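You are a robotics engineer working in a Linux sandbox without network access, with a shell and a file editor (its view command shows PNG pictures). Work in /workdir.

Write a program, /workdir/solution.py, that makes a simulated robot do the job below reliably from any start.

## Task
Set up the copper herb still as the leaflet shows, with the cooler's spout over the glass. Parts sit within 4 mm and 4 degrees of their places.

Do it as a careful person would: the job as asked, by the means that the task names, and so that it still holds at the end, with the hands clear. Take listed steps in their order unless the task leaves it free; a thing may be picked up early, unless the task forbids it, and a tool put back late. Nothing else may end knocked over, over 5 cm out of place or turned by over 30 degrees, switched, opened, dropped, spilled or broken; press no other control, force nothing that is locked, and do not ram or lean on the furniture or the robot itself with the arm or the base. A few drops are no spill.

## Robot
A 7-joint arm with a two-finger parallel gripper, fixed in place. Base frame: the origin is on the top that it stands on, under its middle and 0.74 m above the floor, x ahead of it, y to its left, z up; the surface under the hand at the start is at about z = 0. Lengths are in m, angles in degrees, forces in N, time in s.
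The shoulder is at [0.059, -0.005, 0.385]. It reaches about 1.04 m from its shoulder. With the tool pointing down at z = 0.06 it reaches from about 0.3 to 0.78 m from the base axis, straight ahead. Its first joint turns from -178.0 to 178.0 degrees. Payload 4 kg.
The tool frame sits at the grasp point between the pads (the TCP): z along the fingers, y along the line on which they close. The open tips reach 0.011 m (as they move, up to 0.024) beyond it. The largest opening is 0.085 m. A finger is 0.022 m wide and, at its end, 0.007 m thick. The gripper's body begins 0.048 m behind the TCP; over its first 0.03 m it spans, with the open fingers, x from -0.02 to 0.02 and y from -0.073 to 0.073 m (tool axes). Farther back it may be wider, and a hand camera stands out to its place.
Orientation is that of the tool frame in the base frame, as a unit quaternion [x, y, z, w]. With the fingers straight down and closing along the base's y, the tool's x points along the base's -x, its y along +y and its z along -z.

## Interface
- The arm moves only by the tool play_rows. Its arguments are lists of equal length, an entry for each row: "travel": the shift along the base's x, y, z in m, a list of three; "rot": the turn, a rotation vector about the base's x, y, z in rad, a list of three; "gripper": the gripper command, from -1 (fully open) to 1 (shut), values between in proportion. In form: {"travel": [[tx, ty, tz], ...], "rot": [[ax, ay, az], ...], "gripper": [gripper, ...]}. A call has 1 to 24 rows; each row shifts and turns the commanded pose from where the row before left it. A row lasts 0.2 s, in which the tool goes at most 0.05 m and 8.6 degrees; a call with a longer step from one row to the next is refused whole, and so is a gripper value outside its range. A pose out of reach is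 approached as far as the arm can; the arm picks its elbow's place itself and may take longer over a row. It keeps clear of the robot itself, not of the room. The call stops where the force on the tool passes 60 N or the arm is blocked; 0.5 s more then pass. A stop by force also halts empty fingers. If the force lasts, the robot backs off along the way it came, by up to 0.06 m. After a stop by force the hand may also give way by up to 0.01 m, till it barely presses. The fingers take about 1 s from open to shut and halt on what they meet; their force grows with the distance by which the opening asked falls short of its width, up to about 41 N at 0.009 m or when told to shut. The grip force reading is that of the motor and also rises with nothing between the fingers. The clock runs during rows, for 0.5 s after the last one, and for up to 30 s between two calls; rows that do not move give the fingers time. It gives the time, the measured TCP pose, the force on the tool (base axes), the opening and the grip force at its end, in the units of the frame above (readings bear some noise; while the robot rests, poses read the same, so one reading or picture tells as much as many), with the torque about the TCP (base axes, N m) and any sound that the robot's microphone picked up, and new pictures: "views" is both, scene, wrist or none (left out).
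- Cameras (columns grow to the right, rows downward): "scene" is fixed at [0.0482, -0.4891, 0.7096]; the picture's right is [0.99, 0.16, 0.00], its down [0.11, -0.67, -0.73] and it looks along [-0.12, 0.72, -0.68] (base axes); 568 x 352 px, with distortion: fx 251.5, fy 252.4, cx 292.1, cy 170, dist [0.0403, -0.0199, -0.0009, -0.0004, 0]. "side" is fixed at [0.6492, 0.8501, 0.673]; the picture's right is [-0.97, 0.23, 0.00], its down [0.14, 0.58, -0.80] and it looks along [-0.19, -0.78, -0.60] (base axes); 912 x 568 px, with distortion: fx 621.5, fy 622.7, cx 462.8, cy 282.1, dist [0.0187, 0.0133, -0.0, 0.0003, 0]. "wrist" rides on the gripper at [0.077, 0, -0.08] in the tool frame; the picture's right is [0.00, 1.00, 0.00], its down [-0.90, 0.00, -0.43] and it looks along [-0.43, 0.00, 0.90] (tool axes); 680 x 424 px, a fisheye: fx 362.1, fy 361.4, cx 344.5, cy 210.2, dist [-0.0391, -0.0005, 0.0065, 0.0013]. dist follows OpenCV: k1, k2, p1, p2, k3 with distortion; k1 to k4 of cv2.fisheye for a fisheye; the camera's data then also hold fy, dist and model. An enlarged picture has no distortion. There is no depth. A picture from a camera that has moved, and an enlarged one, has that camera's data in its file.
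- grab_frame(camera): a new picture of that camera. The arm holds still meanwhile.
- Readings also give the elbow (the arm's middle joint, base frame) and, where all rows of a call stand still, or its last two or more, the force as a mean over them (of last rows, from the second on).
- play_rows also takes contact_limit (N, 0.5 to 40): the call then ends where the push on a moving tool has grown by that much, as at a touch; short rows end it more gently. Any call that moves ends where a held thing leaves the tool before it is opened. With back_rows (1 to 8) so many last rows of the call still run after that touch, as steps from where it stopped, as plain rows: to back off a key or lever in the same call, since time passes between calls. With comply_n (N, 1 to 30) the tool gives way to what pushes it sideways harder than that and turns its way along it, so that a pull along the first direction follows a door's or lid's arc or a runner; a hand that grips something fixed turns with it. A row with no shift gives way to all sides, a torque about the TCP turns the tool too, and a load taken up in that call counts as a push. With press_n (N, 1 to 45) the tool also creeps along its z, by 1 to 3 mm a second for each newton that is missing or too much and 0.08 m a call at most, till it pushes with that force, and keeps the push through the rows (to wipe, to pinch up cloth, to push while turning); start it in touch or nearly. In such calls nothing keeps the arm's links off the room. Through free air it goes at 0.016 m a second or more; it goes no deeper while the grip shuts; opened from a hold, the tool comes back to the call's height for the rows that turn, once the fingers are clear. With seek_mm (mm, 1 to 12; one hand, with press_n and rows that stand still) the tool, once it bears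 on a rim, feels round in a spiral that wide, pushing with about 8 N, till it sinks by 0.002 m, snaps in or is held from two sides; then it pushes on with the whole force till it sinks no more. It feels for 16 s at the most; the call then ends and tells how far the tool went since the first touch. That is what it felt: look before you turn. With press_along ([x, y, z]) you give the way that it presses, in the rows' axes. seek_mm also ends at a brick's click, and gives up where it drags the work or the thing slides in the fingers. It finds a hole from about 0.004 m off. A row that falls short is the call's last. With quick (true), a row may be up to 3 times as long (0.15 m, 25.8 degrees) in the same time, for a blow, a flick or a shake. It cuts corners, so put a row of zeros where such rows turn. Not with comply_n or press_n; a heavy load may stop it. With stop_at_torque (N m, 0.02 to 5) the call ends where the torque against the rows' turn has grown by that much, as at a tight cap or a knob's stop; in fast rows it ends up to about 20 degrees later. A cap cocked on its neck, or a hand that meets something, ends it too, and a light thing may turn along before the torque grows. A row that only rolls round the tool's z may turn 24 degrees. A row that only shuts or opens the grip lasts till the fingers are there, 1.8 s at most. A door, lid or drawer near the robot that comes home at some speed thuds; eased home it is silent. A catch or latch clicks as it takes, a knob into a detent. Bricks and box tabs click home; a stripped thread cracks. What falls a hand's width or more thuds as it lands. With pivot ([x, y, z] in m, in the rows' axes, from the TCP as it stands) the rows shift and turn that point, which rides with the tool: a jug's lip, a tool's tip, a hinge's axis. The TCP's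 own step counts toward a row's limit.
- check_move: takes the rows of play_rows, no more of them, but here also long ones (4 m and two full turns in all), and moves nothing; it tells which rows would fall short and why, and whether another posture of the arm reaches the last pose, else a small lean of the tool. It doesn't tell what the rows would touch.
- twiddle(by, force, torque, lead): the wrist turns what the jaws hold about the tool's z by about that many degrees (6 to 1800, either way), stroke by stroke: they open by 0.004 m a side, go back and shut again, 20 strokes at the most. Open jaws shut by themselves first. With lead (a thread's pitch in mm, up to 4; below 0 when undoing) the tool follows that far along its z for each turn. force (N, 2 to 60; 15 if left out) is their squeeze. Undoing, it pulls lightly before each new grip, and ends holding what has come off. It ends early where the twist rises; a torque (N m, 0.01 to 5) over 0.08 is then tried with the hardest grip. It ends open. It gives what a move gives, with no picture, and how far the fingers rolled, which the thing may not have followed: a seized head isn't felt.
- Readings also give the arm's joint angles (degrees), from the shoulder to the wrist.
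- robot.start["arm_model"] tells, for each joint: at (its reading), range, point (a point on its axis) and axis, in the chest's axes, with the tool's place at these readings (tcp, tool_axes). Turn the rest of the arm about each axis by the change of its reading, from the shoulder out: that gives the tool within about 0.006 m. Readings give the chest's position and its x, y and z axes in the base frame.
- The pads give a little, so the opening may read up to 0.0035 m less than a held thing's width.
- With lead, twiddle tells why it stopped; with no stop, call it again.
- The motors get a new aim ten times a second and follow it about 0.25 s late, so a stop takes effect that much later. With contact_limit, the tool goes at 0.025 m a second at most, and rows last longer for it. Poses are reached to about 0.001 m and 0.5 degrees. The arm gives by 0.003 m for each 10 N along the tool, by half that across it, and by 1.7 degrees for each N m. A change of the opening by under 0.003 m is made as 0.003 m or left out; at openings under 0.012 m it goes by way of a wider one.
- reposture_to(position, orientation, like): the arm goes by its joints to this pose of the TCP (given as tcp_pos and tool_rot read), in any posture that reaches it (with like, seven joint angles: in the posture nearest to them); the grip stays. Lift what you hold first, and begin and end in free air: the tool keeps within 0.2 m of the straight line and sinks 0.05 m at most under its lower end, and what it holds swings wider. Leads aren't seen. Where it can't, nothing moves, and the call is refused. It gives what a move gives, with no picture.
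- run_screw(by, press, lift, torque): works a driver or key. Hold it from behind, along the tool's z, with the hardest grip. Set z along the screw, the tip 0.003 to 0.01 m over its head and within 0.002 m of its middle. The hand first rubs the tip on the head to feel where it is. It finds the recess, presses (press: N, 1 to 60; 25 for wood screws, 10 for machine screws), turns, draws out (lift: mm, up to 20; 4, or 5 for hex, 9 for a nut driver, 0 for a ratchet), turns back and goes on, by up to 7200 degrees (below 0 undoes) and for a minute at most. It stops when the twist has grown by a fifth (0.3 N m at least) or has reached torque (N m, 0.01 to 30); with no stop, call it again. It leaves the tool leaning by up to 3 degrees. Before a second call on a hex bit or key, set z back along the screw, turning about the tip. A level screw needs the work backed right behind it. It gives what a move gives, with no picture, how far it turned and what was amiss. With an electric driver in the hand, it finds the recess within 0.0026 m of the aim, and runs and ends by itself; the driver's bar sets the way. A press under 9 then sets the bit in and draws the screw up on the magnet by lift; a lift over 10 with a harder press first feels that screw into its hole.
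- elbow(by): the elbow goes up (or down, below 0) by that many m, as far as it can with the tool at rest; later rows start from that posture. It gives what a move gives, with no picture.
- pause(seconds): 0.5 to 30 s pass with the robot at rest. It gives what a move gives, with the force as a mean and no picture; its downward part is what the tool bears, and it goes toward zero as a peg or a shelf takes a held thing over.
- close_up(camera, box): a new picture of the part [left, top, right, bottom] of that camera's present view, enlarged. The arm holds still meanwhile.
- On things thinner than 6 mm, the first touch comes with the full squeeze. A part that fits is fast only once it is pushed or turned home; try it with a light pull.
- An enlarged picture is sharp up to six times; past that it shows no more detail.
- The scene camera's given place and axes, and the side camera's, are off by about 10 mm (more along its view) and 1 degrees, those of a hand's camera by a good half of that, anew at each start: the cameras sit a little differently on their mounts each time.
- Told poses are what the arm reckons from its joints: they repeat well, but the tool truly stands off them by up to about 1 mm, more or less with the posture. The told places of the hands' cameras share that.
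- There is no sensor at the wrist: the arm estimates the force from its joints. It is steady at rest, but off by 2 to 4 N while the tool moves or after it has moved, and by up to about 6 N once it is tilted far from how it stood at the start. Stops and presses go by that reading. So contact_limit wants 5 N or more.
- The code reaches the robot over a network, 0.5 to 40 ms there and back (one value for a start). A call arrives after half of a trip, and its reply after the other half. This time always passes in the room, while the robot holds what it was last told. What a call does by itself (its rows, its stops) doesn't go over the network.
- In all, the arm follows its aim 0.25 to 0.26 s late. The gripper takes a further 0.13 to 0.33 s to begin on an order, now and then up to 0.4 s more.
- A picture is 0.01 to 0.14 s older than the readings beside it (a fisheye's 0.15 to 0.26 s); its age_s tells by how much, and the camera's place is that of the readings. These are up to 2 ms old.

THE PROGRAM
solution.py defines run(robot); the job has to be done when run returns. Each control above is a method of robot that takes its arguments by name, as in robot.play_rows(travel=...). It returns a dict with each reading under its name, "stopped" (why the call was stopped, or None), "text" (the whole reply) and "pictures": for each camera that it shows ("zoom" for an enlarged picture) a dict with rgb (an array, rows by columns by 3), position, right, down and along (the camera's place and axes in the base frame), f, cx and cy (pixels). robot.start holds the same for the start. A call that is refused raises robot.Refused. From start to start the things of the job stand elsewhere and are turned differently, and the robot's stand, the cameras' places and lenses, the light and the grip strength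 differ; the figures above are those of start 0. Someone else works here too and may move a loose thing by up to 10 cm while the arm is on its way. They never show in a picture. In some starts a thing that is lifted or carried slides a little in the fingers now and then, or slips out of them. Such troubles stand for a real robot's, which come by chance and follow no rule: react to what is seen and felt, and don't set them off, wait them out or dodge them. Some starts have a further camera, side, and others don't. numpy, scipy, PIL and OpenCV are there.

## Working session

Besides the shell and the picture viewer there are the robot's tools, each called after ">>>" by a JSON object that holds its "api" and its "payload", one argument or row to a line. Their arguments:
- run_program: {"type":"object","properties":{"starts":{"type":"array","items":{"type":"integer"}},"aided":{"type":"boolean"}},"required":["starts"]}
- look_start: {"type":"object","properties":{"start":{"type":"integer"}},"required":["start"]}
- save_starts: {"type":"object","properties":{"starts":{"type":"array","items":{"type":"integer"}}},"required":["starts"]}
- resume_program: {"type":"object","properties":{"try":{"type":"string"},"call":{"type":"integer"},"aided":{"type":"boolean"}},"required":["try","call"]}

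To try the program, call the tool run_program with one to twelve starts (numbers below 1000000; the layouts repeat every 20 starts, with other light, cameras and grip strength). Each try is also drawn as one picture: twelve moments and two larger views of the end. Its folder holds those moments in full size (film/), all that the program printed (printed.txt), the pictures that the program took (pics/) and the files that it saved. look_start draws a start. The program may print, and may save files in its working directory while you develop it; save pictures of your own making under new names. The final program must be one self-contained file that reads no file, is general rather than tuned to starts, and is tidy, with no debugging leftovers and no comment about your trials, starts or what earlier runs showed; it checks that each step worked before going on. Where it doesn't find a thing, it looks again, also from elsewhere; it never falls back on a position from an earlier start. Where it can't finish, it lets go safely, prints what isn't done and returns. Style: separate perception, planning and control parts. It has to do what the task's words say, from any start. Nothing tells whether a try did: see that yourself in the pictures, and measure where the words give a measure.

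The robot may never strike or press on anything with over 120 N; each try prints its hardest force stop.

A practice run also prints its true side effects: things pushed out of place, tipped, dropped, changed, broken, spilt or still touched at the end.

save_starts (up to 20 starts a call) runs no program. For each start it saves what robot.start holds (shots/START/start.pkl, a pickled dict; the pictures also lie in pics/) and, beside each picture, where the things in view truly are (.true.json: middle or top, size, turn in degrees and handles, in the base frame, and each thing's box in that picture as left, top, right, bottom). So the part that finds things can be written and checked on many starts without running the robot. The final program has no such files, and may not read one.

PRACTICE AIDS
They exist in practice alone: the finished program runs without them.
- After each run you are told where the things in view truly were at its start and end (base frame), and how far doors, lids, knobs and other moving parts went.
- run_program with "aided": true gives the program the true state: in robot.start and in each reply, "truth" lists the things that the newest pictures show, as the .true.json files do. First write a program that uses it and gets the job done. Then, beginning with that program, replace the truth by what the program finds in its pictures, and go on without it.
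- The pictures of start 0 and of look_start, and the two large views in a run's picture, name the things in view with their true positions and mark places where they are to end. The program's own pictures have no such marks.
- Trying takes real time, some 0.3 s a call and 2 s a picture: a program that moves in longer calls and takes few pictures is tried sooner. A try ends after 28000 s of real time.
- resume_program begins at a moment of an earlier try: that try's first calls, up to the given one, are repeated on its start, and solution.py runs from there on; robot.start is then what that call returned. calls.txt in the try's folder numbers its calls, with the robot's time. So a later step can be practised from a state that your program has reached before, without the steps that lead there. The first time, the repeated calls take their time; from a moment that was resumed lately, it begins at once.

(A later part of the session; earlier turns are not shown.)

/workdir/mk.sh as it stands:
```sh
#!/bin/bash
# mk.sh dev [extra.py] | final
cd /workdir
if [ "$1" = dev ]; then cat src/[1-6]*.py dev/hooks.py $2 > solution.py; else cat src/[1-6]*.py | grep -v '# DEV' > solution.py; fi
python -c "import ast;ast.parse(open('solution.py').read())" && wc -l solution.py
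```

```bash
cd /workdir && head -c 29000 src/40_planning.py
```

```text
# ======================================================================================
# Planning: postures, free room, routes and grips
# ======================================================================================

RISKY, IMPOSSIBLE = 30.0, 1e3
SAFE, CEILING = 0.33, 0.42  # heights of the TCP: above all clutter, and the highest of any way
HOVER, LIFT = 0.09, 0.025   # from how far the hand comes to a grip, and how far it then rises straight up


def polar_of(pose):
    """A tool pose as (radius, bearing, height, twist against the bearing, lean about x, lean about y)."""
    x, y, z = pose[:3, 3] - SHOULDER
    qx, qy, qz, qw = Rotation.from_matrix(pose[:3, :3] @ DOWN).as_quat()
    bearing, azimuth = np.arctan2(y, x), 2 * np.arctan2(qz, qw)
    lean = rotvec_of(turn(-azimuth * EZ) @ pose[:3, :3] @ DOWN)
    return np.array([np.hypot(x, y), bearing, z, wrap(azimuth - bearing), lean[0], lean[1]])


def polar_pose(radius, bearing, height, twist, lean_x=0.0, lean_y=0.0):
    return pose_of(SHOULDER + radius * heading(bearing) + height * EZ,
                   turn((bearing + twist) * EZ) @ turn((lean_x, lean_y, 0)) @ DOWN)


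def between(start, goal, count):
    """So many poses on the straight way to a goal, without the first."""
    shift, spin = goal[:3, 3] - start[:3, 3], rotvec_of(goal[:3, :3] @ start[:3, :3].T)
    return [pose_of(start[:3, 3] + share * shift, turn(share * spin) @ start[:3, :3])
            for share in np.arange(1, count + 1) / count]


def straight(start, goal, stride=0.03, swing=6 * DEG):
    return between(start, goal, max(1, int(np.ceil(np.max(np.divide(gap_between(start, goal), (stride, swing)))))))


def backed(pose, distance):
    return shifted(pose, -distance * pose[:3, 2])


class Kinematics:
    """The arm's joints, from its model; all methods work on stacks of postures and poses."""

    def __init__(self, start):
        model = start["arm_model"]
        chest = pose_of(start["chest position"], np.transpose(start["chest axes"]))
        self.home = np.radians(model["at"])
        self.low, self.high = np.radians(model["range"]).T
        self.points, self.axes = apply(chest, model["point"]), unit(np.array(model["axis"]) @ chest[:3, :3].T)
        self.tool = chest @ pose_of(model["tcp"], Rotation.from_matrix(np.transpose(model["tool_axes"])).as_matrix())
        self.twists = np.zeros((7, 4, 4))
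        self.twists[:, :3, :3] = np.cross(np.eye(3), self.axes[:, None])
        self.twists[:, :3, 3] = np.cross(self.points, self.axes)

    def forward(self, joints):
        """The tool's poses, and the points and axes of the joints."""
        angle = (joints - self.home)[..., None, None]
        frames = np.eye(4) + np.sin(angle) * self.twists + (1 - np.cos(angle)) * (self.twists @ self.twists)
        for k in range(1, 7):
            frames[:, k] = frames[:, k - 1] @ frames[:, k]
        points = (frames[..., :3, :3] @ self.points[..., None])[..., 0] + frames[..., :3, 3]
        return frames[:, -1] @ self.tool, points, (frames[..., :3, :3] @ self.axes[..., None])[..., 0]

    def approach(self, joints, goals, rounds, free=np.ones(7)):
        """Least joint motion toward the goals, as the robot makes it; also the distance that is left."""
        for _ in range(rounds):
            tools, points, axes = self.forward(joints)
            spin = Rotation.from_matrix(goals[:, :3, :3] @ tools[:, :3, :3].swapaxes(1, 2)).as_rotvec()
            error = np.hstack([goals[:, :3, 3] - tools[:, :3, 3], 0.3 * spin])
            rates = np.concatenate([np.cross(axes, tools[:, None, :3, 3] - points), 0.3 * axes], -1) * free[:, None]
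            step = (rates @ np.linalg.solve(rates.swapaxes(1, 2) @ rates + 1e-4 * np.eye(6), error[..., None]))[..., 0]
            step /= np.maximum(1, np.abs(step).max(axis=1, keepdims=True) / 0.4)
            joints = np.clip(joints + step, self.low, self.high)
        return joints, np.linalg.norm(error, axis=1)

    def postures(self, goals, swing=0.0):
        """Elbow-up postures for the goals, and their strain."""
        polar = np.array([polar_of(goal) for goal in goals])
        seeds = np.tile([0, 0.6, swing, 1.5, 0, 1.0, 0], (len(goals), 1))
        seeds[:, 0], seeds[:, 6] = polar[:, 1], polar[:, 3]
        joints, miss = self.approach(seeds, np.array(goals), 16, free=np.arange(7) != 2)
        return joints, self.strain(joints, miss)

    def strain(self, joints, miss):
        """How near the postures come to a joint's stop, the stretched arm or the straight wrist."""
        room = np.minimum(joints - self.low, self.high - joints)
        room[:, 3] = np.minimum(room[:, 3] + 2 * DEG, joints[:, 3] - 12 * DEG)
        room = np.column_stack([room, np.maximum(np.abs(joints[:, 5]) - 5 * DEG, 2 * DEG)])
        cost, least = 3 * np.sum(np.maximum(1 - room / (25 * DEG), 0) ** 2, axis=1), room.min(axis=1)
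        cost += 5 * (joints[:, 5] < 0) + RISKY * (least < 5 * DEG)
        return cost + IMPOSSIBLE * ((miss > 2 * MM) | (least < 1.5 * DEG))

    def rehearse_all(self, joints, ways):
        """The postures at the ends of equally long ways, and the worst strain on each."""
        worst = np.zeros(len(joints))
        for poses in np.swapaxes(ways, 0, 1):
            joints, miss = self.approach(joints, poses, 3)
            worst = np.maximum(worst, self.strain(joints, miss))
        return joints, worst

    def rehearse(self, joints, way):
        ends, worst = self.rehearse_all(joints[None], [way])
        return ends[0], worst[0]

    def paced(self, start, joints, poses):
        """The poses, with more between them where a joint would have to turn fast."""
        rows = [start]
        for pose in poses:
            before, joints = joints, self.rehearse(joints, [pose])[0]
            count = max(len(straight(rows[-1], pose, 0.048, 8.4 * DEG)), np.abs(joints - before).max() / (9 * DEG))
            rows += between(rows[-1], pose, int(np.ceil(count)))
        return rows[1:]

    def similar(self, first, second):
        """Whether two postures have about the same elbow and wrist."""
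        elbows = self.forward(np.array([first, second]))[1][:, 3]
        return np.linalg.norm(elbows[0] - elbows[1]) < 0.08 and np.abs(first - second)[4:].max() < 25 * DEG


class Relief:
    """How high things stand over each spot of the table."""
    PENALTIES = {-8: 40.0, -4: 30.0, 0: 30.0, 1: 12.0, 2: 4.0, 4: 1.5, 7: 0.5}  # by the number of cells between

    def __init__(self, bodies, clutter):
        self.solid = Grid.heights(bodies) + np.float32(1 * MM)
        self.layers = {cells: (cv2.dilate if cells > 0 else cv2.erode)(np.maximum(self.solid, clutter), disc(abs(cells)))
                       for cells in self.PENALTIES}

    @staticmethod
    def footprint(poses, points):
        points = placed(poses, points)
        return Grid.cells(points), points[..., 2]

    def crowding(self, poses, points):
        """For each pose, how near points that ride with it come to other things."""
        cells, z = self.footprint(poses, points)
        cost = IMPOSSIBLE * (z < self.solid[cells]).any(axis=1)
        for margin, penalty in self.PENALTIES.items():
            cost = cost + penalty * np.log1p((z < self.layers[margin][cells]).sum(axis=1) / 5) / 2
        return cost

    def lacking(self, poses, points, margin):
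        """By how much each pose has to rise to pass over everything with a margin of so many cells."""
        cells, z = self.footprint(poses, points)
        return np.maximum(self.layers[margin][cells] + 0.8 * margin * Grid.CELL - z, 0).max(axis=1)


def relief_of(scene, apart=None):
    """The heights of all things but one; a part that is missing might be anywhere."""
    return Relief(scene.bodies(apart), np.maximum(scene.clutter_heights, np.float32(0.14 if scene.missing else 0)))


@functools.lru_cache(maxsize=None)
def hand_points(opening):
    return np.vstack([solid.surface(12 * MM if solid.bound < 0.1 else 25 * MM) for solid in hand_solids(opening)])


def sweep_line(start, twist, goal, count=None):
    """Level poses on an arc round the robot; twist is the reading of the last joint at the start."""
    first, last = polar_of(start), polar_of(goal)
    first[3] = twist + wrap(first[3] - twist)
    first[2] = last[2] = min(first[2], last[2])
    change = last - first
    length = np.hypot(change[0], change[1] * max(first[0], last[0]))
    swing = np.hypot(change[1] + change[3], np.linalg.norm(change[4:]))
    count = count or int(max(length / 0.015, swing / (6 * DEG))) + 2
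    return np.array([polar_pose(*(first + share * change)) for share in np.linspace(0, 1, count)])


def bent(line, first, second):
    """A line pushed aside by so much after one and two thirds of its length."""
    aside = np.interp(np.linspace(0, 3, len(line)), range(4), (0, first, second, 0))
    poses = line.copy()
    poses[:, :3, 3] += np.outer(aside, np.cross(EZ, unit(line[-1, :3, 3] - line[0, :3, 3])))
    return poses


def raised(line, start, goal, lift):
    """The corners of a way from start to goal along a line that is raised by at least the lifts."""
    lift = np.minimum(ndimage.maximum_filter1d(lift, 3), np.maximum(CEILING - line[:, 2, 3], 0))
    lift[[0, -1]] = np.maximum(lift[[0, -1]], np.array([start[2, 3], goal[2, 3]]) - line[0, 2, 3])
    steps = np.abs(np.subtract.outer(np.arange(len(line)), np.arange(len(line))))
    poses = line.copy()
    poses[:, 2, 3] += np.max(lift - 0.03 * steps, axis=1)
    return [start, *poses, goal]


def traced(corners, stride, swing):
    """Poses along the corners, without the first, at most a stride and a swing apart."""
    poses = [corners[0]]
    for corner, following in zip(corners[1:], [*corners[2:], None]):
        if following is not None and np.all(np.less(gap_between(poses[-1], following), (stride, swing))):
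            continue
        poses += straight(poses[-1], corner, stride, swing)
    return poses[1:]


def opening_for(part):
    return min(part.width + 24 * MM, WIDEST)


def spun(pose):
    """A pose at all turns about its z axis."""
    return np.array([pose @ upright(0, 0, 0, yaw) for yaw in np.arange(0, 360, 15) * DEG])


def grip_at(part, hold, pitch, side, roll, depth, aside=0.0):
    """The tool's pose in the part's frame, pitched about the closing line.

    The hold lies a depth behind the finger tips, and aside from the middle of the pads.
    """
    on_leg = abs(hold[0]) > 0.06
    rotation = turn((on_leg + 1 - side) * np.pi / 2 * EZ) @ DOWN @ turn(pitch * EY)
    rotation = turn(roll * unit(np.subtract(PIPE_PATH[6], PIPE_PATH[5]))) @ rotation
    return pose_of(hold - rotation @ (aside, 0, tip_reach(part.width) - depth), rotation)


def usual_grips(part):
    """Yields (tool pose, cost) of deep grips from above."""
    sides, tip = (1, -1) if part in (STAND, PIPE) else (1,), tip_reach(part.width)
    for pitch, side in itertools.product(np.radians([0, -12, 12, -24, 24, -34, 34, -44, 44, -54, 54, 64]), sides):
        for roll, slope in ((-25, 19.5), (25, 19.5)) if part is PIPE else ((0, 0),):
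            tool = grip_at(part, part.holds[0], pitch - side * slope * DEG, side, roll * DEG, 14 * MM)
            lowest = apply(tool, [(-11 * MM, 0, tip), (11 * MM, 0, tip)])[:, 2].min()
            yield shifted(tool, max(part.floor - lowest, 0) * EZ), (pitch / 0.5) ** 2


def other_grips(part):
    """Yields (tool pose, cost) of grips from all sides, shallow ones too, for a part that lies awkwardly."""
    sides = (1, -1) if part in (STAND, PIPE) else (1,)
    pinches = ((14, 0, 0), (9, 0, 1), (4.5, 0, 3), (3.5, 7.5, 4), (3.5, -7.5, 4))
    for hold, side, (depth, aside, cost) in itertools.product(part.holds, sides, pinches):
        if part is PIPE and abs(hold[0]) < 0.06:
            rolls = (-94, 94) if aside else (-105, -94, -80, -60, -40, 0, 40, 60, 80, 94, 105)
            angles = [(pitch - side * 19.5, roll, abs(pitch) / 15) for pitch in range(-54, 55, 18) for roll in rolls]
        else:
            angles = [(pitch, 0, 4 * (part is PIPE)) for pitch in range(-165, 166, 15)]
        for pitch, roll, extra in angles:
            yield grip_at(part, hold, pitch * DEG, side, roll * DEG, depth * MM, aside * MM), cost + extra


def hand_fits(part, tool):
    """Whether the hand can get to a grip, shut and open again with only its pads touching the part."""
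    points = apply(inverse(tool), part.skin)
    stages = [(0, part.width + 5 * MM)] + [(back, part.width + 16 * MM) for back in (0, 0.012, 0.03)]
    return not any(solid.inside(points + back * EZ).any() for back, opening in stages for solid in hand_solids(opening))


def spout_hidden(tool):
    """The share of the cooler's spout that the camera can't see in a grip."""
    points, camera = along(SPOUT_PATH), tool @ Camera.NOMINAL
    _, down, ahead = apply(inverse(camera), points).T
    screens = [(CAN.solids, np.eye(4)), (hand_solids(COOLER.width)[:-4], tool)]
    return np.mean(hidden(points, camera[:3, 3], screens) | (np.abs(down) > 0.6 * ahead))


@functools.lru_cache(maxsize=None)
def grips_on(part, usual):
    """The tool's poses in the part's frame, and their costs."""
    grips = list(usual_grips(part) if usual else other_grips(part))
    if part is COOLER:
        grips = [(spin @ tool, cost + 8 * spout_hidden(spin @ tool)) for tool, cost in grips for spin in spun(np.eye(4))]
    tools, costs = zip(*(grip for grip in grips if usual or hand_fits(part, grip[0])))
    return np.array(tools), np.array(costs, float)


@dataclass
class Goals:
    """Poses in which a part may be set down, their costs, and how deep it sits there."""
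    poses: np.ndarray
    costs: np.ndarray
    depth: float

    def hovering(self, pose):
        return shifted(pose, (self.depth + 15 * MM) * EZ)


def seat_goals(part, seat, handicap=0.0):
    poses = spun(seat) if part.round else seat[None]
    return Goals(poses, np.full(len(poses), float(handicap)), SEATS[part].depth * MM)


def table_goals(part, tilts, near, scene, relief, handicap=0.0):
    """Poses at these tilts on roomy spots of the table, in easy reach and near a point."""
    room = ndimage.distance_transform_edt((relief.layers[0] < 5 * MM) & (cv2.erode(scene.top, disc(10)) > 0)) * Grid.CELL
    reach, far = (np.linalg.norm((Grid.centres() - point)[..., :2], axis=2) for point in (SHOULDER, near))
    cost = 6 * far + 40 * np.maximum(0.12 - room, 0) + 15 * np.maximum(np.abs(reach - 0.47) - 0.06, 0)
    cost += IMPOSSIBLE * (room < part.radius + 10 * MM)
    attitudes = [laid(part, tilt, yaw) for tilt in np.radians(tilts) for yaw in np.arange(0, 360, 20) * DEG]
    poses, costs = [], []
    for _ in range(4):
        spot = Grid.centres().reshape(-1, 3)[cost.argmin()]
        poses += [shifted(attitude, spot) for attitude in attitudes]
        costs += [cost.min()] * len(attitudes)
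        cost += IMPOSSIBLE * (np.linalg.norm(Grid.centres() - spot, axis=2) < 0.12)
    return Goals(np.array(poses), np.array(costs) + handicap, 0.0)


def upright_goals(part, scene, relief, to_seat):
    """Yields the ways of standing that bring a part nearer to its seat: that itself, or a spot on the table."""
    here = scene.poses[part]
    fallen = has_fallen(here)
    if to_seat:
        yield seat_goals(part, scene.seat(part), 10 * (fallen and part is not PIPE))
    if part is not PIPE:
        yield table_goals(part, [0], here[:3, 3], scene, relief, 30 * (not fallen))
    elif not alike(PIPE, here, scene.poses[REST], 10 * MM, 10 * DEG):
        yield seat_goals(PIPE, scene.poses[REST], 30 * to_seat)


def gate_of(pose):
    """A pose high up and near the robot, with room to change the arm's posture."""
    radius, bearing, _, twist, *lean = polar_of(pose)
    return polar_pose(np.clip(radius, 0.38, 0.5), bearing, CEILING, twist, *np.multiply(lean, 0.5))


@dataclass
class Way:
    """The tool's poses, one to a row, with the posture at the end and the worst strain."""
    poses: list
    posture: np.ndarray
    strain: float

    @property
    def open(self):
        return self.strain < IMPOSSIBLE

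    @property
    def easy(self):
        return self.strain < RISKY


@dataclass
class Plan:
    """How a part is moved: its pose as it is gripped, the grip, the posture over it, and its goal."""
    here: np.ndarray
    grip: np.ndarray
    posture: np.ndarray
    goals: Goals
    goal: np.ndarray
    cost: float

    @property
    def pick(self):
        return self.here @ self.grip

    @property
    def hover(self):
        return backed(self.pick, HOVER)


class Planner:
    def __init__(self, kinematics):
        self.kinematics, self.random = kinematics, np.random.default_rng(0)
        self.mishaps, self.detours = [], collections.Counter()

    def shunned(self, tools):
        """The cost of tool poses for being like those with which something has gone wrong."""
        cost = np.zeros(tools.shape[:-2])
        for mishap in self.mishaps:
            near = np.linalg.norm(tools[..., :3, 3] - mishap[:3, 3], axis=-1) < 0.05
            cost += 5 * near * np.exp(-2 * np.sum((tools - mishap)[..., :3, :3] ** 2, axis=(-1, -2)))
        return cost

    def passage(self, start, joints, goal, relief):
        """A way for the empty hand, as high as the arm allows."""
        line, ways = sweep_line(start, joints[6], goal), []
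        lift = relief.lacking(line, hand_points(WIDEST), 7)
        for level in (SAFE, 0.25, 0.15):
            poses = traced(raised(line, start, goal, np.maximum(lift, level - line[:, 2, 3])), 0.045, 8 * DEG)
            ways.append(Way(poses, *self.kinematics.rehearse(joints, poses)))
            if ways[-1].easy:
                break
        return min(ways, key=lambda way: way.strain)

    def carry(self, part, held, start, joints, goals, goal, relief):
        """A low, slow way for a held part to over its goal, round other things rather than over them."""
        points = np.vstack([hand_points(part.width), apply(held, part.skin[::3])])
        above, place = goals.hovering(goal) @ inverse(held), goal @ inverse(held)
        line, routes, ways = sweep_line(start, joints[6], above), [], []
        for detour in itertools.product((0, -0.06, 0.06, -0.13, 0.13), repeat=2):
            poses = bent(line, *detour)
            lift = relief.lacking(poses, points, 4)
            corners = np.array(raised(poses, start, above, lift))
            steps = np.linalg.norm(np.diff(corners[:, :3, 3], axis=0), axis=1)
            if np.max(lift + line[:, 2, 3]) < CEILING + 0.01:
                routes.append((steps @ (0.04 + corners[1:, 2, 3] - line[0, 2, 3]), corners))
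        for _, corners in sorted(routes, key=lambda entry: entry[0])[:5]:
            whole = traced(corners, 0.045, 8 * DEG) + straight(above, place) + straight(place, backed(place, 0.08))
            ways.append(Way(traced(corners, 0.018, 6 * DEG), *self.kinematics.rehearse(joints, whole)))
            if ways[-1].easy:
                break
        return min(ways, key=lambda way: way.strain, default=Way([], joints, IMPOSSIBLE))

    @staticmethod
    def room_for(part, tools, relief):
        """The cost of what stands near the hand as it comes to each tool pose, grips and leaves."""
        stages = [(0, part.width)] + [(back, opening_for(part)) for back in (0, 0.03, 0.06)]
        return np.max([relief.crowding(tools @ pose_of(-back * EZ), hand_points(opening))
                       for back, opening in stages], axis=0)

    def rate(self, part, tools, relief, swing=0.0):
        """Cost and posture of reaching each tool pose from where it hovers."""
        cost, joints = np.full(tools.shape[:-2], IMPOSSIBLE), np.zeros((*tools.shape[:-2], 7))
        able = tools[..., 2, 2] < 0.3
        if able.any():
            joints[able], cost[able] = self.kinematics.postures(tools[able] @ pose_of(-HOVER * EZ), swing)
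            cost[able] += self.kinematics.strain(*self.kinematics.approach(joints[able], tools[able], 6))
        able = cost < IMPOSSIBLE
        if able.any():
            cost[able] += self.room_for(part, tools[able], relief)
        return cost + self.shunned(tools), joints

    def trial(self, part, plan, posture, relief):
        """The worst strain of carrying out a plan from a posture over the part."""
        lifted = shifted(plan.pick, LIFT * EZ)
        joints, strain = self.kinematics.rehearse(posture, traced([plan.hover, plan.pick, lifted], 0.03, 1))
        return max(strain, self.carry(part, inverse(plan.grip), lifted, joints, plan.goals, plan.goal, relief).strain)

    def pairings(self, part, here, goals, usual, relief, joints_now, swing):
        """Yields likely plans with the elbow swung out by an angle, the best first."""
        grips, grip_cost = grips_on(part, usual)
        heres = spun(here) if part.round else here[None]
        pick_cost, joints = self.rate(part, heres @ grips[:, None], relief, swing)
        pick_cost += grip_cost[:, None] + 0.05 * np.abs(joints[..., 6] - joints_now[6])
        likely = np.argsort(pick_cost.min(axis=1))[:4000 // len(goals.poses)]
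        likely = likely[pick_cost[likely].min(axis=1) < IMPOSSIBLE]
        grips, pick_cost, joints = grips[likely], pick_cost[likely], joints[likely]
        place_cost, ends = self.rate(part, goals.poses @ grips[:, None], relief, swing)
        total = pick_cost[:, :, None] + (place_cost + goals.costs)[:, None]
        total += 0.2 * np.abs(joints[:, :, None, 6] - ends[:, None, :, 6])
        order = np.argsort(total, axis=None)[:np.sum(total < IMPOSSIBLE)]
        if not len(order):
            return
        grip, first, last = np.unravel_index(np.r_[order[:150], order[150::len(order) // 150 + 1]], total.shape)
        lines = [sweep_line(shifted(heres[i] @ grips[k], LIFT * EZ), joints[k, i, 6],
                            goals.hovering(goals.poses[j]) @ grips[k], 20) for k, i, j in zip(grip, first, last)]
        cost = total[grip, first, last] + self.kinematics.rehearse_all(joints[grip, first], lines)[1]
        tried = np.zeros(len(cost))
        while (cost + tried).min() < IMPOSSIBLE:
            n = (cost + tried).argmin()
            yield Plan(heres[first[n]], grips[grip[n]], joints[grip[n], first[n]], goals, goals.poses[last[n]], cost[n])
            tried += (grip == grip[n]) * (1.0 * (first == first[n]) + 1.0 * (last == last[n]))
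            tried[n] = IMPOSSIBLE

    def transfer(self, part, here, goals, usual, relief, joints_now):
        """The best plan to move a part from here to one of the goals, or None."""
        plans = []
        for swing in (0.0, -0.6, 0.6, -1.2, 1.2):
            for plan in itertools.islice(self.pairings(part, here, goals, usual, relief, joints_now, swing), 8):
                way_up = self.passage(plan.hover, plan.posture, gate_of(plan.hover), relief)
                strain = max(way_up.strain, self.trial(part, plan, plan.posture, relief))
                plan.cost += strain
                plans.append(plan)
                if strain < RISKY:
                    break
            if any(plan.cost < goals.costs.min() + (15 if usual else 20) for plan in plans):
                break
        return min((plan for plan in plans if plan.cost < IMPOSSIBLE), key=lambda plan: plan.cost, default=None)

    def stopovers(self, part, tilt, onward, scene, relief):
        """Spots to lay a part down on at a tilt, each at the cost of getting it from there to the onward goals."""
        goals = table_goals(part, [tilt], scene.poses[part][:3, 3], scene, relief, 15 * (1 + self.detours[part]))
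        grips, cost = grips_on(part, False)
        clear = placed(goals.poses[0] @ grips, hand_points(part.width))[..., 2].min(axis=1) > 1 * MM
        grips = grips[clear]
        cost = cost[clear] + np.min([np.min(self.rate(part, end.poses @ grips[:, None], relief)[0] + end.costs, axis=1)
                                     for end in onward], axis=0, initial=IMPOSSIBLE)
        best = np.argsort(cost)[:50]
        goals.costs += np.min(self.rate(part, goals.poses @ grips[best, None], relief)[0] + cost[best, None], axis=0,
                              initial=IMPOSSIBLE)
        return goals

    def next_move(self, part, scene, joints_now, to_seat):
        """A plan that takes a part to its seat if it can, or else to where it is easier to take; or None."""
        here, relief, plans = scene.poses[part], relief_of(scene, part), []

        def worth_trying(cost):
            return cost + 10 < min((plan.cost for plan in plans), default=IMPOSSIBLE)

        def consider(goals):
            for usual, handicap in ((True, 0), (False, 6)):
                if worth_trying(goals.costs.min() + handicap):
                    plan = self.transfer(part, here, goals, usual, relief, joints_now)
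                    if plan:
                        plan.cost += handicap
                        plans.append(plan)

        onward = sorted(upright_goals(part, scene, relief, to_seat), key=lambda goals: goals.costs.min())
        for goals in onward:
            consider(goals)
        for sign in (1, -1):
            if has_fallen(here) and worth_trying(30):
                consider(self.stopovers(part, sign * part.tilts[0], onward, scene, relief))
        best = min(plans, key=lambda plan: plan.cost, default=None)
        self.detours[part] += bool(best) and has_fallen(best.goal)
        return best

    def delivery(self, part, held, start, joints, goals, relief, planned=None):
        """(goal, way) for a part as it lies in the hand now, or None; the planned goal is tried first."""
        places = goals.poses @ inverse(held)
        lines = [sweep_line(start, joints[6], goals.hovering(place), 20) for place in places]
        ends, cost = self.kinematics.rehearse_all(np.tile(joints, (len(lines), 1)), lines)
        room = self.room_for(part, pose_of(3 * MM * EZ) @ places, relief)
        cost = np.minimum(cost, 2 * RISKY) + room + goals.costs + 0.3 * np.abs(ends - joints).sum(axis=1)
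        if planned is not None:
            cost -= 5 * np.isclose(goals.poses, planned).all(axis=(1, 2))
        options = []
        for k in [k for k in np.argsort(cost) if cost[k] < IMPOSSIBLE / 2][:10]:
            options.append((goals.poses[k], self.carry(part, held, start, joints, goals, goals.poses[k], relief)))
            if options[-1][1].easy:
                break
        return min((option for option in options if option[1].open), key=lambda option: option[1].strain, default=None)

    def lookout(self, point, distance, relief, joints_now, seen_from=(), screens=(), slant=30 * DEG):
        """A pose and posture from which the camera has a clear view of a point, unlike the views so far."""
        tools, ranges = [], []
        for azimuth, pitch, factor in itertools.product(
                np.arange(0, 360, 20) * DEG, np.radians([-20, 0, 20, 40, 55, 70]), (1, 1.25, 1.6)):
            rotation = turn(azimuth * EZ) @ DOWN @ turn(pitch * EY)
            ahead = apply(Camera.NOMINAL, factor * distance * unit(np.array([0, -0.1, 1])))
            tools.append(pose_of(point - rotation @ ahead, rotation))
            ranges.append(factor)
        tools = np.array(tools)
        joints, cost = self.kinematics.postures(tools)
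        eyes = (tools @ Camera.NOMINAL)[:, :3, 3]
        sights = unit(eyes - point)
        cost += IMPOSSIBLE * (relief.lacking(tools, hand_points(WIDEST), 7) > 0) + 4 * np.array(ranges)
        cost += 0.3 * np.abs(joints[:, 6] - joints_now[6]) + 4 * (np.arccos(sights[:, 2]) - slant) ** 2
        for earlier in seen_from:
            cost += 6 * np.maximum(1 - np.linalg.norm(sights - unit(earlier - point), axis=1) / 0.9, 0)
        for k in np.flatnonzero(cost < IMPOSSIBLE):
            cost[k] += 10 * hidden(point + 0.015 * np.array([EX, -EX, EY, -EY, EZ]), eyes[k], screens).mean()
        best = np.argmin(cost + self.random.uniform(0, min(len(self.mishaps), 3), len(cost)))
        return (tools[best], joints[best]) if cost[best] < IMPOSSIBLE else None
```

```bash
cd /workdir && tail -c +29001 src/40_planning.py; cat src/50_arm.py
```

```text
# ======================================================================================
# Control: the arm
# ======================================================================================

class Trouble(Exception):
    """Something didn't go as planned."""


class Arm:
    """The robot's motions and pictures, with its latest readings."""

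    def __init__(self, robot):
        self.robot, self.kinematics, self.asked = robot, Kinematics(robot.start), WIDEST
        self.read(robot.start)
        picture = robot.start["pictures"]["wrist"]
        self.camera = Camera(picture["rgb"])
        self.first_view = self.view_of(picture)

    def read(self, reply):
        self.pose = pose_of(reply["tcp_pos"], Rotation.from_quat(reply["tool_rot"]).as_matrix())
        self.joints, self.width = np.radians(reply["joint angles"]), reply["grip_width"]
        self.force, self.stopped = np.array(reply["wrist_force"]), reply["stopped"]
        self.reply = reply

    def follow(self, poses, **options):
        """Runs through the poses, one to a row; False if the robot stopped on the way."""
        while len(poses):
            poses = self.kinematics.paced(self.pose, self.joints, poses)
            chain, poses = [self.pose, *poses[:24]], poses[24:]
            travel = [(b[:3, 3] - a[:3, 3]).tolist() for a, b in zip(chain, chain[1:])]
            rot = [rotvec_of(b[:3, :3] @ a[:3, :3].T).tolist() for a, b in zip(chain, chain[1:])]
            self.read(self.robot.play_rows(travel=travel, rot=rot, gripper=[self.command] * len(rot), **options))
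            if self.stopped or gap_between(self.pose, chain[-1])[0] > 0.01:
                return False
        return True

    def move(self, poses, **options):
        """Like follow, but the hand has to get to the last pose."""
        if not self.follow(poses, **options):
            raise Trouble(f"the hand didn't get through ({self.stopped or 'out of reach'})")

    @property
    def command(self):
        return 1 - 2 * self.asked / WIDEST

    def jaws(self, width):
        self.asked = float(np.clip(width, 0, WIDEST))
        self.read(self.robot.play_rows(travel=[[0.0] * 3], rot=[[0.0] * 3], gripper=[self.command]))

    def reposture(self, pose, joints):
        try:
            self.read(self.robot.reposture_to(position=pose[:3, 3].tolist(), like=np.degrees(joints).tolist(),
                                              orientation=Rotation.from_matrix(pose[:3, :3]).as_quat().tolist()))
        except self.robot.Refused:
            log('REFUSED', __import__('sys').exc_info()[1])  # DEV
            return False
        return not self.stopped

    def settle(self, seconds=0.5):
        """Lets the arm come to rest, since a picture is older than the readings beside it."""
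        self.read(self.robot.pause(seconds=seconds))

    def view_of(self, picture):
        return View(picture, self.camera, self.pose[:3, 3], self.width)

    def picture(self):
        self.settle()
        return self.view_of(self.robot.grab_frame(camera="wrist")["pictures"]["wrist"])

    def close_up(self, points):
        """An enlarged picture that takes in the points."""
        self.settle()
        size = self.first_view.size
        pixels = np.clip(self.first_view.project(points, self.pose @ self.camera.pose), 0, size)
        middle, half = (pixels.min(axis=0) + pixels.max(axis=0)) / 2, max(np.ptp(pixels, axis=0).max() / 2 + 20, 57)
        box = np.r_[np.maximum(middle - half, 0), np.minimum(middle + half, size)]
        return self.view_of(self.robot.close_up(camera="wrist", box=[int(side) for side in box])["pictures"]["zoom"])
```

```bash
cd /workdir && cat src/60_job.py; cat dev/hooks.py dev/inject.py
```

```text
# ======================================================================================
# Control: finding things
# ======================================================================================

class Scout:
    """Takes the empty hand about, and keeps the scene up to date by what the camera shows."""

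    def __init__(self, arm, planner, scene):
        self.arm, self.planner, self.scene = arm, planner, scene

    def travel(self, goal, posture, suits=lambda posture: True):
        """Takes the empty hand to a pose, in about the given posture."""
        arm, planner, relief = self.arm, self.planner, relief_of(self.scene)
        way = planner.passage(arm.pose, arm.joints, goal, relief)
        if not (way.open and planner.kinematics.similar(way.posture, posture) and suits(way.posture)):
            gate = gate_of(goal)
            way = planner.passage(arm.pose, arm.joints, gate, relief)
            arm.follow((way if way.open else planner.passage(arm.pose, arm.joints, gate_of(arm.pose), relief)).poses)
            if arm.pose[2, 3] > SAFE:
                arm.reposture(gate, planner.passage(goal, posture, gate, relief).posture)
            way = planner.passage(arm.pose, arm.joints, goal, relief)
        if not way.open:
            raise Trouble("the arm finds no way to a place")
        arm.move(way.poses)

    def circle(self, point, distance, count, apart=None, slant=30 * DEG):
        """Yields each time that the camera has come to see a point from another side."""
        eyes, failures = [], 0
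        while len(eyes) < count:
            lookout = self.planner.lookout(point, distance, relief_of(self.scene), self.arm.joints, eyes,
                                           self.scene.screens(apart), slant)
            try:
                if not lookout:
                    raise Trouble("there is no place from which to look")
                eyes.append((lookout[0] @ Camera.NOMINAL)[:3, 3])
                self.travel(*lookout)
            except Trouble:
                count, failures = count + 1, failures + 1
                if failures > 2:
                    raise
            else:
                yield

    def look_around(self, spot, count):
        """Pictures of a spot on the table from several sides."""
        return [self.arm.picture() for _ in self.circle(np.r_[spot[:2], 0.03], 0.33, count)]

    def close_ups(self, part, pose, count):
        """Enlarged pictures of a part's place from several sides."""
        return [self.arm.close_up(apply(pose, part.skin))
                for _ in self.circle(apply(pose, part.centre), 0.3, count, part)]

    def sweep(self, views, variant):
        """Adds pictures of the whole table to the views; the hand stays over what has been seen to be table."""
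        shift, twist = (0, 12, -8)[variant % 3] * DEG, (40, -60, 80)[variant % 3] * DEG
        pending = [polar_pose(0.33, bearing * DEG + shift, 0.36, twist * (-1) ** (k + 1), 0, -15 * DEG)
                   for k, bearing in enumerate(range(-90, 91, 30))]
        pending += [polar_pose(0.58, bearing * DEG + shift, 0.34, 0, 0, -35 * DEG) for bearing in range(-75, 76, 25)]
        while True:
            self.scene.top = np.maximum(table_top(views), self.scene.top)
            inner = cv2.erode(self.scene.top, disc(8))
            ready = [k for k, pose in enumerate(pending) if inner[Grid.cells(pose[:3, 3])]]
            if not ready:
                return
            goal = pending.pop(min(ready, key=lambda k: gap_between(self.arm.pose, pending[k])[0]))
            note('survey')  # DEV
            with contextlib.suppress(Trouble):
                self.travel(goal, self.planner.kinematics.postures([goal])[0][0])
            views.append(self.arm.picture())

    def find_base(self, views):
        """Finds the base and, by close looks at it from three sides, how the camera sits on the hand."""
        scene, camera = self.scene, self.arm.camera
        evidence = Evidence(BASE, views, scene.bodies(), 14)
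        for pose in evidence.likely_poses(standing(BASE), np.minimum(scene.floors(), 0), 3):
            mounting = camera.pose
            scene.poses[BASE] = calibrate(views, camera, pose)
            scene.map_clutter(views)
            note('base')  # DEV
            close_ups = self.close_ups(BASE, scene.poses[BASE], 3)
            scene.poses[BASE] = calibrate(views + close_ups, camera, scene.poses[BASE])
            seen = fit(close_ups, BASE, scene.poses[BASE], sliding(1, 0.3))
            report('base', BASE, seen)  # DEV
            if seen.sure:
                return
            camera.pose = mounting
            del scene.poses[BASE]

    def locate(self, part, views, floors, hints=None):
        """Looks for a part in the views, and has a close look where they leave doubt."""
        scene = self.scene
        for seen in itertools.islice(candidates(part, views, floors, scene.bodies(), hints), 4):
            report('cand', part, seen)  # DEV
            note('near ' + part.name)  # DEV
            if not on_its_feet(seen.pose):
                seen = tumbled_fit(self.close_ups(part, seen.pose, 3), part, seen.pose, scene.screens(), 2)
            elif seen.edges < 0.22:
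                seen = fit(self.close_ups(part, seen.pose, 2), part, seen.pose, sliding(3), scene.screens())
            report('found', part, seen)  # DEV
            if seen.sure:
                scene.place(part, seen.pose)
                return

    def survey(self):
        """Finds the whole kit, and maps what else stands on the table."""
        scene, views = self.scene, [self.arm.first_view]
        for variant in range(3):
            self.sweep(views, variant)
            if BASE in scene.missing:
                self.find_base(views)
            if BASE not in scene.missing:
                for part in scene.missing:
                    self.locate(part, views, scene.floors())
            if not scene.missing:
                scene.clutter = Clutter()
                scene.map_clutter(views)
                return
        raise Trouble("not found: " + ", ".join(part.name for part in scene.missing))

    def search(self, part):
        """Finds a part again that is no longer where it was: first round that place, then all over the table."""
        scene, last = self.scene, self.scene.lost[part]
        hints = [last, scene.drawn_seat(part)] if part in SEATS else None
        note('search ' + part.name)  # DEV
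        views = self.look_around(last[:3, 3], 4)
        near = np.linalg.norm((Grid.centres() - last[:3, 3])[..., :2], axis=2) < 0.3
        self.locate(part, views, np.where(near, scene.floors(), -1), hints)
        for variant in range(2):
            if part in scene.missing:
                self.sweep(views, variant)
                self.locate(part, views, scene.floors(), hints)
        if part in scene.missing:
            raise Trouble(f"the {part.name} is not to be found")

    def confirm(self, part, tolerance):
        """Checks by a close-up that a part is about where it is thought to be, and notes where exactly."""
        pose = self.scene.poses[part]
        view = self.arm.close_up(apply(pose, part.skin))
        seen = fit([view], part, pose, freedom((tolerance, tolerance, 0.4), (0, 0, 3)), self.scene.screens(part))
        report(tag(), part, seen)  # DEV
        if not seen.sure:
            raise Trouble(f"the {part.name} is not where it should be")
        self.scene.poses[part] = seen.pose
        return seen

    def review(self):
        """Checks the still from three sides; what is plainly not in its place counts as lost."""
        scene = self.scene
        parts = [BASE, *filter(scene.in_place, SEATS)]
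        points = np.vstack([apply(scene.poses[part], part.skin) for part in parts])
        middle = apply(scene.poses[BASE], (0.08, 0, 0.45 * points[:, 2].max()))
        note('review')  # DEV
        views = [self.arm.close_up(points) for _ in self.circle(middle, 0.36, 3, BASE, 55 * DEG)]
        for part in misplaced(views, parts, scene):
            print(f"The {part.name} seems to be out of place.")
            scene.lose(part)


# ======================================================================================
# Control: moving a part
# ======================================================================================

class Handler:
    """Moves one part, and watches how it lies in the fingers."""
    NUDGES = [size * MM * heading(angle * DEG) for size, angles in (
        (0, (0, 0)), (1.5, (0, 180, 90, 270)), (3.5, (30, 210, 90, 270, 150, 330))) for angle in angles]

    def __init__(self, scout, part):
        self.scout, self.part = scout, part
        self.arm, self.planner, self.scene = scout.arm, scout.planner, scout.scene
        self.relief = relief_of(self.scene, part)
        self.held, self.clarity, self.lifted = None, 0.0, False

    def take(self, plan):
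        """Grips the part; it is looked at from above, between the open fingers and in the grip."""
        arm, scout, part = self.arm, self.scout, self.part
        trial = functools.partial(self.planner.trial, part, plan, relief=self.relief)
        self.scene.poses[part] = plan.here
        arm.jaws(opening_for(part))
        scout.travel(plan.hover, plan.posture, lambda posture: trial(posture) < trial(plan.posture) + 5)
        if trial(arm.joints) >= IMPOSSIBLE:
            raise Trouble(f"the arm has come to the {part.name} in a bad posture")
        note('hover ' + part.name)  # DEV
        pick = scout.confirm(part, 3).pose @ plan.grip
        arm.move(traced([arm.pose, backed(pick, HOVER - 0.015), pick], 0.005, 2 * DEG), contact_limit=10)
        note('open ' + part.name)  # DEV
        scout.confirm(part, 1.5)
        arm.jaws(0)
        if not self.gripping:
            raise Trouble(f"the fingers missed the {part.name}")
        note('shut ' + part.name)  # DEV
        seen = scout.confirm(part, 1.5)
        self.held, self.clarity = inverse(arm.pose) @ seen.pose, seen.weight

    @property
    def gripping(self):
        return abs(self.arm.width - self.part.width) < min(5 * MM, self.part.width / 2)

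    def bear(self, way, **options):
        """Moves the hand with the part in it; False if the robot stopped on the way."""
        arrived, self.lifted = self.arm.follow(way, **options), True
        self.scene.poses[self.part] = self.arm.pose @ self.held
        if "left the tool" in (self.arm.stopped or "") or not self.gripping:
            self.held = None
            raise Trouble(f"the {self.part.name} slipped out of the fingers")
        return arrived

    def check_hold(self):
        """Sees how the part lies in the fingers now, and returns its pose."""
        arm, part = self.arm, self.part
        view = arm.close_up(apply(arm.pose @ self.held, part.skin))
        seen = in_hand(view, part, arm.pose @ self.held, self.scene.screens(part), self.clarity)
        report(tag(), part, seen, inverse(arm.pose @ self.held) @ seen.pose)  # DEV
        if seen.sure:
            self.held = inverse(arm.pose) @ seen.pose
        self.bear([])
        return self.scene.poses[part]

    def carry(self, goals, goal):
        """Brings the part over one of the goals, the given one if it can, and returns that goal."""
        arm, part = self.arm, self.part
        self.bear(straight(arm.pose, shifted(arm.pose, LIFT * EZ), 0.008))
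        for _ in range(3):
            delivery = self.planner.delivery(part, self.held, arm.pose, arm.joints, goals, self.relief, goal)
            if not delivery:
                break
            goal, way = delivery
            if not self.bear(way.poses):
                break
            note('above ' + part.name)  # DEV
            if alike(part, self.check_hold(), goals.hovering(goal), 4 * MM, 4 * DEG):
                return goal
        raise Trouble(f"the arm can't bring the {part.name} to its place")

    def lower(self, goal, depth):
        """Lowers the part till it touches; True if it has then come down to the goal."""
        arm, part, slack = self.arm, self.part, 3 * MM if depth else 15 * MM

        def tool_at(height):
            return shifted(goal, height * EZ) @ inverse(self.held)

        def arrived(pose):
            return abs(apply(pose, part.centre)[2] - apply(goal, part.centre)[2]) < slack

        self.bear(straight(arm.pose, tool_at(depth + 12 * MM), 0.004))
        self.bear(straight(arm.pose, tool_at(-slack - 3 * MM), 0.0015), contact_limit=6)
        note('touch ' + part.name)  # DEV
        log('touch', part.name, (arm.pose[:3, 3] - tool_at(0)[:3, 3]) / MM, arm.force, bool(arm.stopped))  # DEV
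        return arrived(arm.pose @ self.held) or arrived(self.check_hold())

    def release(self):
        arm, self.held = self.arm, None
        arm.jaws(max(arm.width, self.part.width + 16 * MM))
        arm.follow(straight(arm.pose, backed(arm.pose, 0.08), 0.005), contact_limit=15)

    def put(self, goals, goal=None):
        """Sets the held part down at one of the goals; where it catches on a rim, it tries a little aside."""
        for nudge in self.NUDGES:
            goal = self.carry(goals, goal)
            if self.lower(shifted(goal, nudge), goals.depth):
                self.scene.poses[self.part] = goal
                return self.release()
        raise Trouble(f"the {self.part.name} doesn't go down into its place")

    def refuges(self, origin):
        """Yields places to set the part down: upright on the table, where it came from, or on its side."""
        spots = functools.partial(table_goals, self.part, near=self.arm.pose[:3, 3], scene=self.scene, relief=self.relief)
        if self.part is not PIPE:
            yield spots([0])
        yield seat_goals(self.part, origin)
        yield spots([self.part.tilts[0], -self.part.tilts[0]])

    def let_go(self, origin):
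        """Frees the hand after a setback; what it still holds is set down first."""
        arm = self.arm
        for goals in self.refuges(origin):
            if self.held is None:
                break
            with contextlib.suppress(Trouble):
                return self.put(goals)
        arm.settle(2)
        if arm.asked == 0 and arm.width > 3 * MM and self.lifted:
            arm.follow(straight(arm.pose, shifted(arm.pose, -arm.pose[2, 3] * EZ), 0.003), contact_limit=6)
        self.release()
        arm.settle(3)


# ======================================================================================
# Control: the job
# ======================================================================================

class Job:
    """Sets the parts in their seats in the leaflet's order, and makes good what goes wrong on the way."""
    STEPS, SETBACKS = 50, 12

    def __init__(self, robot):
        self.arm, self.scene = Arm(robot), Scene()
        self.planner = Planner(self.arm.kinematics)
        self.scout = Scout(self.arm, self.planner, self.scene)
        self.review_due = False

    @property
    def undone(self):
        return [part for part in SEATS if not self.scene.in_place(part)]

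    def plan(self, part, to_seat):
        """A plan for a part; where room seems scarce, the camera first looks round it."""
        scene = self.scene
        plan = self.planner.next_move(part, scene, self.arm.joints, to_seat)
        if not plan or plan.cost > 15:
            note('tight ' + part.name)  # DEV
            log('tight', part.name, plan and round(plan.cost, 1))  # DEV
            scene.map_clutter(self.scout.look_around(scene.poses[part][:3, 3], 3))
            plan = self.planner.next_move(part, scene, self.arm.joints, to_seat)
        if not plan:
            raise Trouble(f"the arm finds no way to move the {part.name}")
        log('plan', part.name, 'cost %.1f depth %.0f lean %.0f>%.0f tool %.0f>%.0f' % (plan.cost, plan.goals.depth / MM, lean_of(plan.here) / DEG, lean_of(plan.goal) / DEG, 180 - lean_of(plan.here @ plan.grip) / DEG, 180 - lean_of(plan.goal @ plan.grip) / DEG))  # DEV
        return plan

    def move(self, part, to_seat):
        """Takes a part to its seat, or to a spot on the table, and checks that it has got there."""
        plan, scene = self.plan(part, to_seat), self.scene
        handler = Handler(self.scout, part)
        setattr(self, 'handler', handler)  # DEV
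        try:
            handler.take(plan)
            handler.put(plan.goals, plan.goal)
        except Trouble:
            handler.let_go(plan.here)
            self.planner.mishaps += [plan.pick, plan.goal @ plan.grip][:1 + handler.lifted]
            self.review_due |= handler.lifted
            scene.lose(part)
            raise
        try:
            note('done ' + part.name)  # DEV
            seated = scene.in_place(part)
            self.scout.confirm(part, 1.5 if seated else 3)
            if seated and not scene.in_place(part):
                raise Trouble(f"the {part.name} sits off its place")
        except Trouble:
            scene.lose(part)
            raise
        self.review_due |= not self.undone

    def step(self):
        """Does the next thing that is needed."""
        scene = self.scene
        if scene.missing:
            self.scout.search(scene.missing[0])
        elif self.review_due:
            self.scout.review()
            self.review_due = False
        else:
            in_the_way = scene.on_top_of(self.undone[0])
            self.move((in_the_way or self.undone)[0], to_seat=not in_the_way)

    def run(self):
        self.scout.survey()
        setbacks = 0
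        for _ in range(self.STEPS):
            if not (self.undone or self.review_due) or setbacks > self.SETBACKS:
                return
            try:
                self.step()
            except Trouble as trouble:
                print(f"Setback: {trouble}.")
                setbacks += 1


def run(robot):
    job = Job(robot)
    try:
        job.run()
    except Trouble as trouble:
        print(f"Giving up: {trouble}.")
    if job.undone:
        print("Not in place:", ", ".join(part.name for part in job.undone))
    else:
        print("The still is set up.")

import pickle, traceback, zlib
np.set_printoptions(precision=1,suppress=True,linewidth=200)
class Tap:
    """logs every call"""
    def __init__(s, robot): s.r=robot; s.start=robot.start; s.Refused=robot.Refused; s.log=[]; s.tag='start'; s.truth={}; s.last=robot.start; s.note('start',{},robot.start); s.lines=[]
    def note(s,name,kw,r):
        if 'tcp_pos' in r: s.last=r
        for t in r.get('truth') or []: s.truth[t['name']]=t
        e={k:v for k,v in r.items() if k not in('pictures','arm_model')}; e.update(call=len(s.log),name=name,tag=s.tag,tcp=s.last['tcp_pos'],rot=s.last['tool_rot'],w=s.last['grip_width'],
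            pics={c:{k:v for k,v in p.items() if k!='rgb'} for c,p in (r.get('pictures') or {}).items()},cal=JOB.arm.camera.pose if JOB else None,poses={p.name:v for p,v in JOB.scene.poses.items()} if JOB else None,held=getattr(getattr(JOB,'handler',None),'held',None)); s.log.append(e)
        if JOB and JOB.scene.clutter_heights is not getattr(s,'ch',None): s.ch=JOB.scene.clutter_heights; e['clutter']=zlib.compress(pickle.dumps((s.ch,JOB.scene.top)))
    def __getattr__(s,name):
        def f(**kw):
            r=getattr(s.r,name)(**kw); s.note(name,kw,r); return r
        return f
NAMES={'still base':BASE,'spirit burner':BURNER,'liqueur glass':GLASS,'iron pot stand':STAND,'copper still pot':POT,'herb basket':BASKET,'copper onion dome':DOME,'copper cooler':COOLER,'swan neck pipe':PIPE,'pipe rest':REST}
def true_pose(t):
    part=NAMES[t['name']]; p=upright(*t['centre'][:2],t['foot_top_z'][0]-part.skin[:,2].min(),t['yaw']*DEG)
    return p@upright({BASE:-.09,COOLER:-.0205}.get(part,0),0)
TAP=JOB=None
def note(t): TAP.tag=t
def tag(): return TAP.tag.split()[0]
def log(*a): TAP.lines.append('#%d t%.0f '%(len(TAP.log)-1,TAP.last['time'])+' '.join(str(x) for x in a))
def report(what,part,seen,change=None):
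    t=[t for n,t in TAP.truth.items() if NAMES.get(n) is part]; s=''
    if t: T=true_pose(t[0]); s='err %s yaw %.1f tilt %s'%((apply(seen.pose,part.centre)-(apply(T,part.centre) if t[0]['tilt']<2 else t[0]['centre']))/MM,0 if part.round else wrap(yaw_of(seen.pose)-yaw_of(T))/DEG,t[0]['tilt'])
    if change is not None: s+=' change %s %s'%((apply(change,part.centre)-part.centre)/MM,rotvec_of(change[:3,:3])/DEG)
    log(what,part.name,'e%.2f c%.2f n%d lean %.1f'%(seen.edges,seen.colour,seen.points,lean_of(seen.pose)/DEG),s)
_print=print
def print(*a,**k):
    log('PRINT',*a)
    if not str(a[0]).startswith('  ') and 'is set up' not in str(a[0]): _print('#%d'%(len(TAP.log)-1),*a,**k)
_init=Job.__init__
def _new(self,robot):
    global JOB
    _init(self,robot); JOB=self
Job.__init__=_new
_run=run
DEBUG=True
def run(robot):
    global TAP,JOB
    JOB=None; TAP=Tap(robot)
    try: _run(TAP)
    except Exception: _print(traceback.format_exc()[-1200:])
    finally: pickle.dump(TAP.log,open('log.pkl','wb')); open('log.txt','w').write('\n'.join(TAP.lines)+'\n')

_bear=Handler.bear
def bear(self,way,**o):
    rng=np.random.default_rng(int(abs(hash(str(TAP.start['tcp_pos'])+self.part.name)))%2**31) if 0 else np.random.default_rng()
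    todo=TAP.__dict__.setdefault('todo',set(DROP))
    if self.part.name in todo and tag()=='shut' and self.lifted and len(way)>3:
        todo.discard(self.part.name); k=max(1,int(len(way)*rng.uniform(.15,.8)))
        _bear(self,way[:k]); log('INJECT',self.part.name,self.scene.poses[self.part][:3,3]/MM)
        self.arm.jaws(self.part.width+12*MM); self.arm.jaws(0); way=[]
    return _bear(self,way,**o)
Handler.bear=bear
```

```bash
cd /workdir && cp -r src src_ctx6 && ./mk.sh final && grep -n "DEV\|log(\|note(\|report(" solution.py | head
```

```text
2044 solution.py
411:    r, g, b = cv2.split(np.log(cv2.GaussianBlur(rgb.astype(np.float32), (0, 0), 0.8) + 10))
507:        return cv2.GaussianBlur(np.log(self.rgb.astype(np.float32) + 30), (0, 0), 0.7)
```

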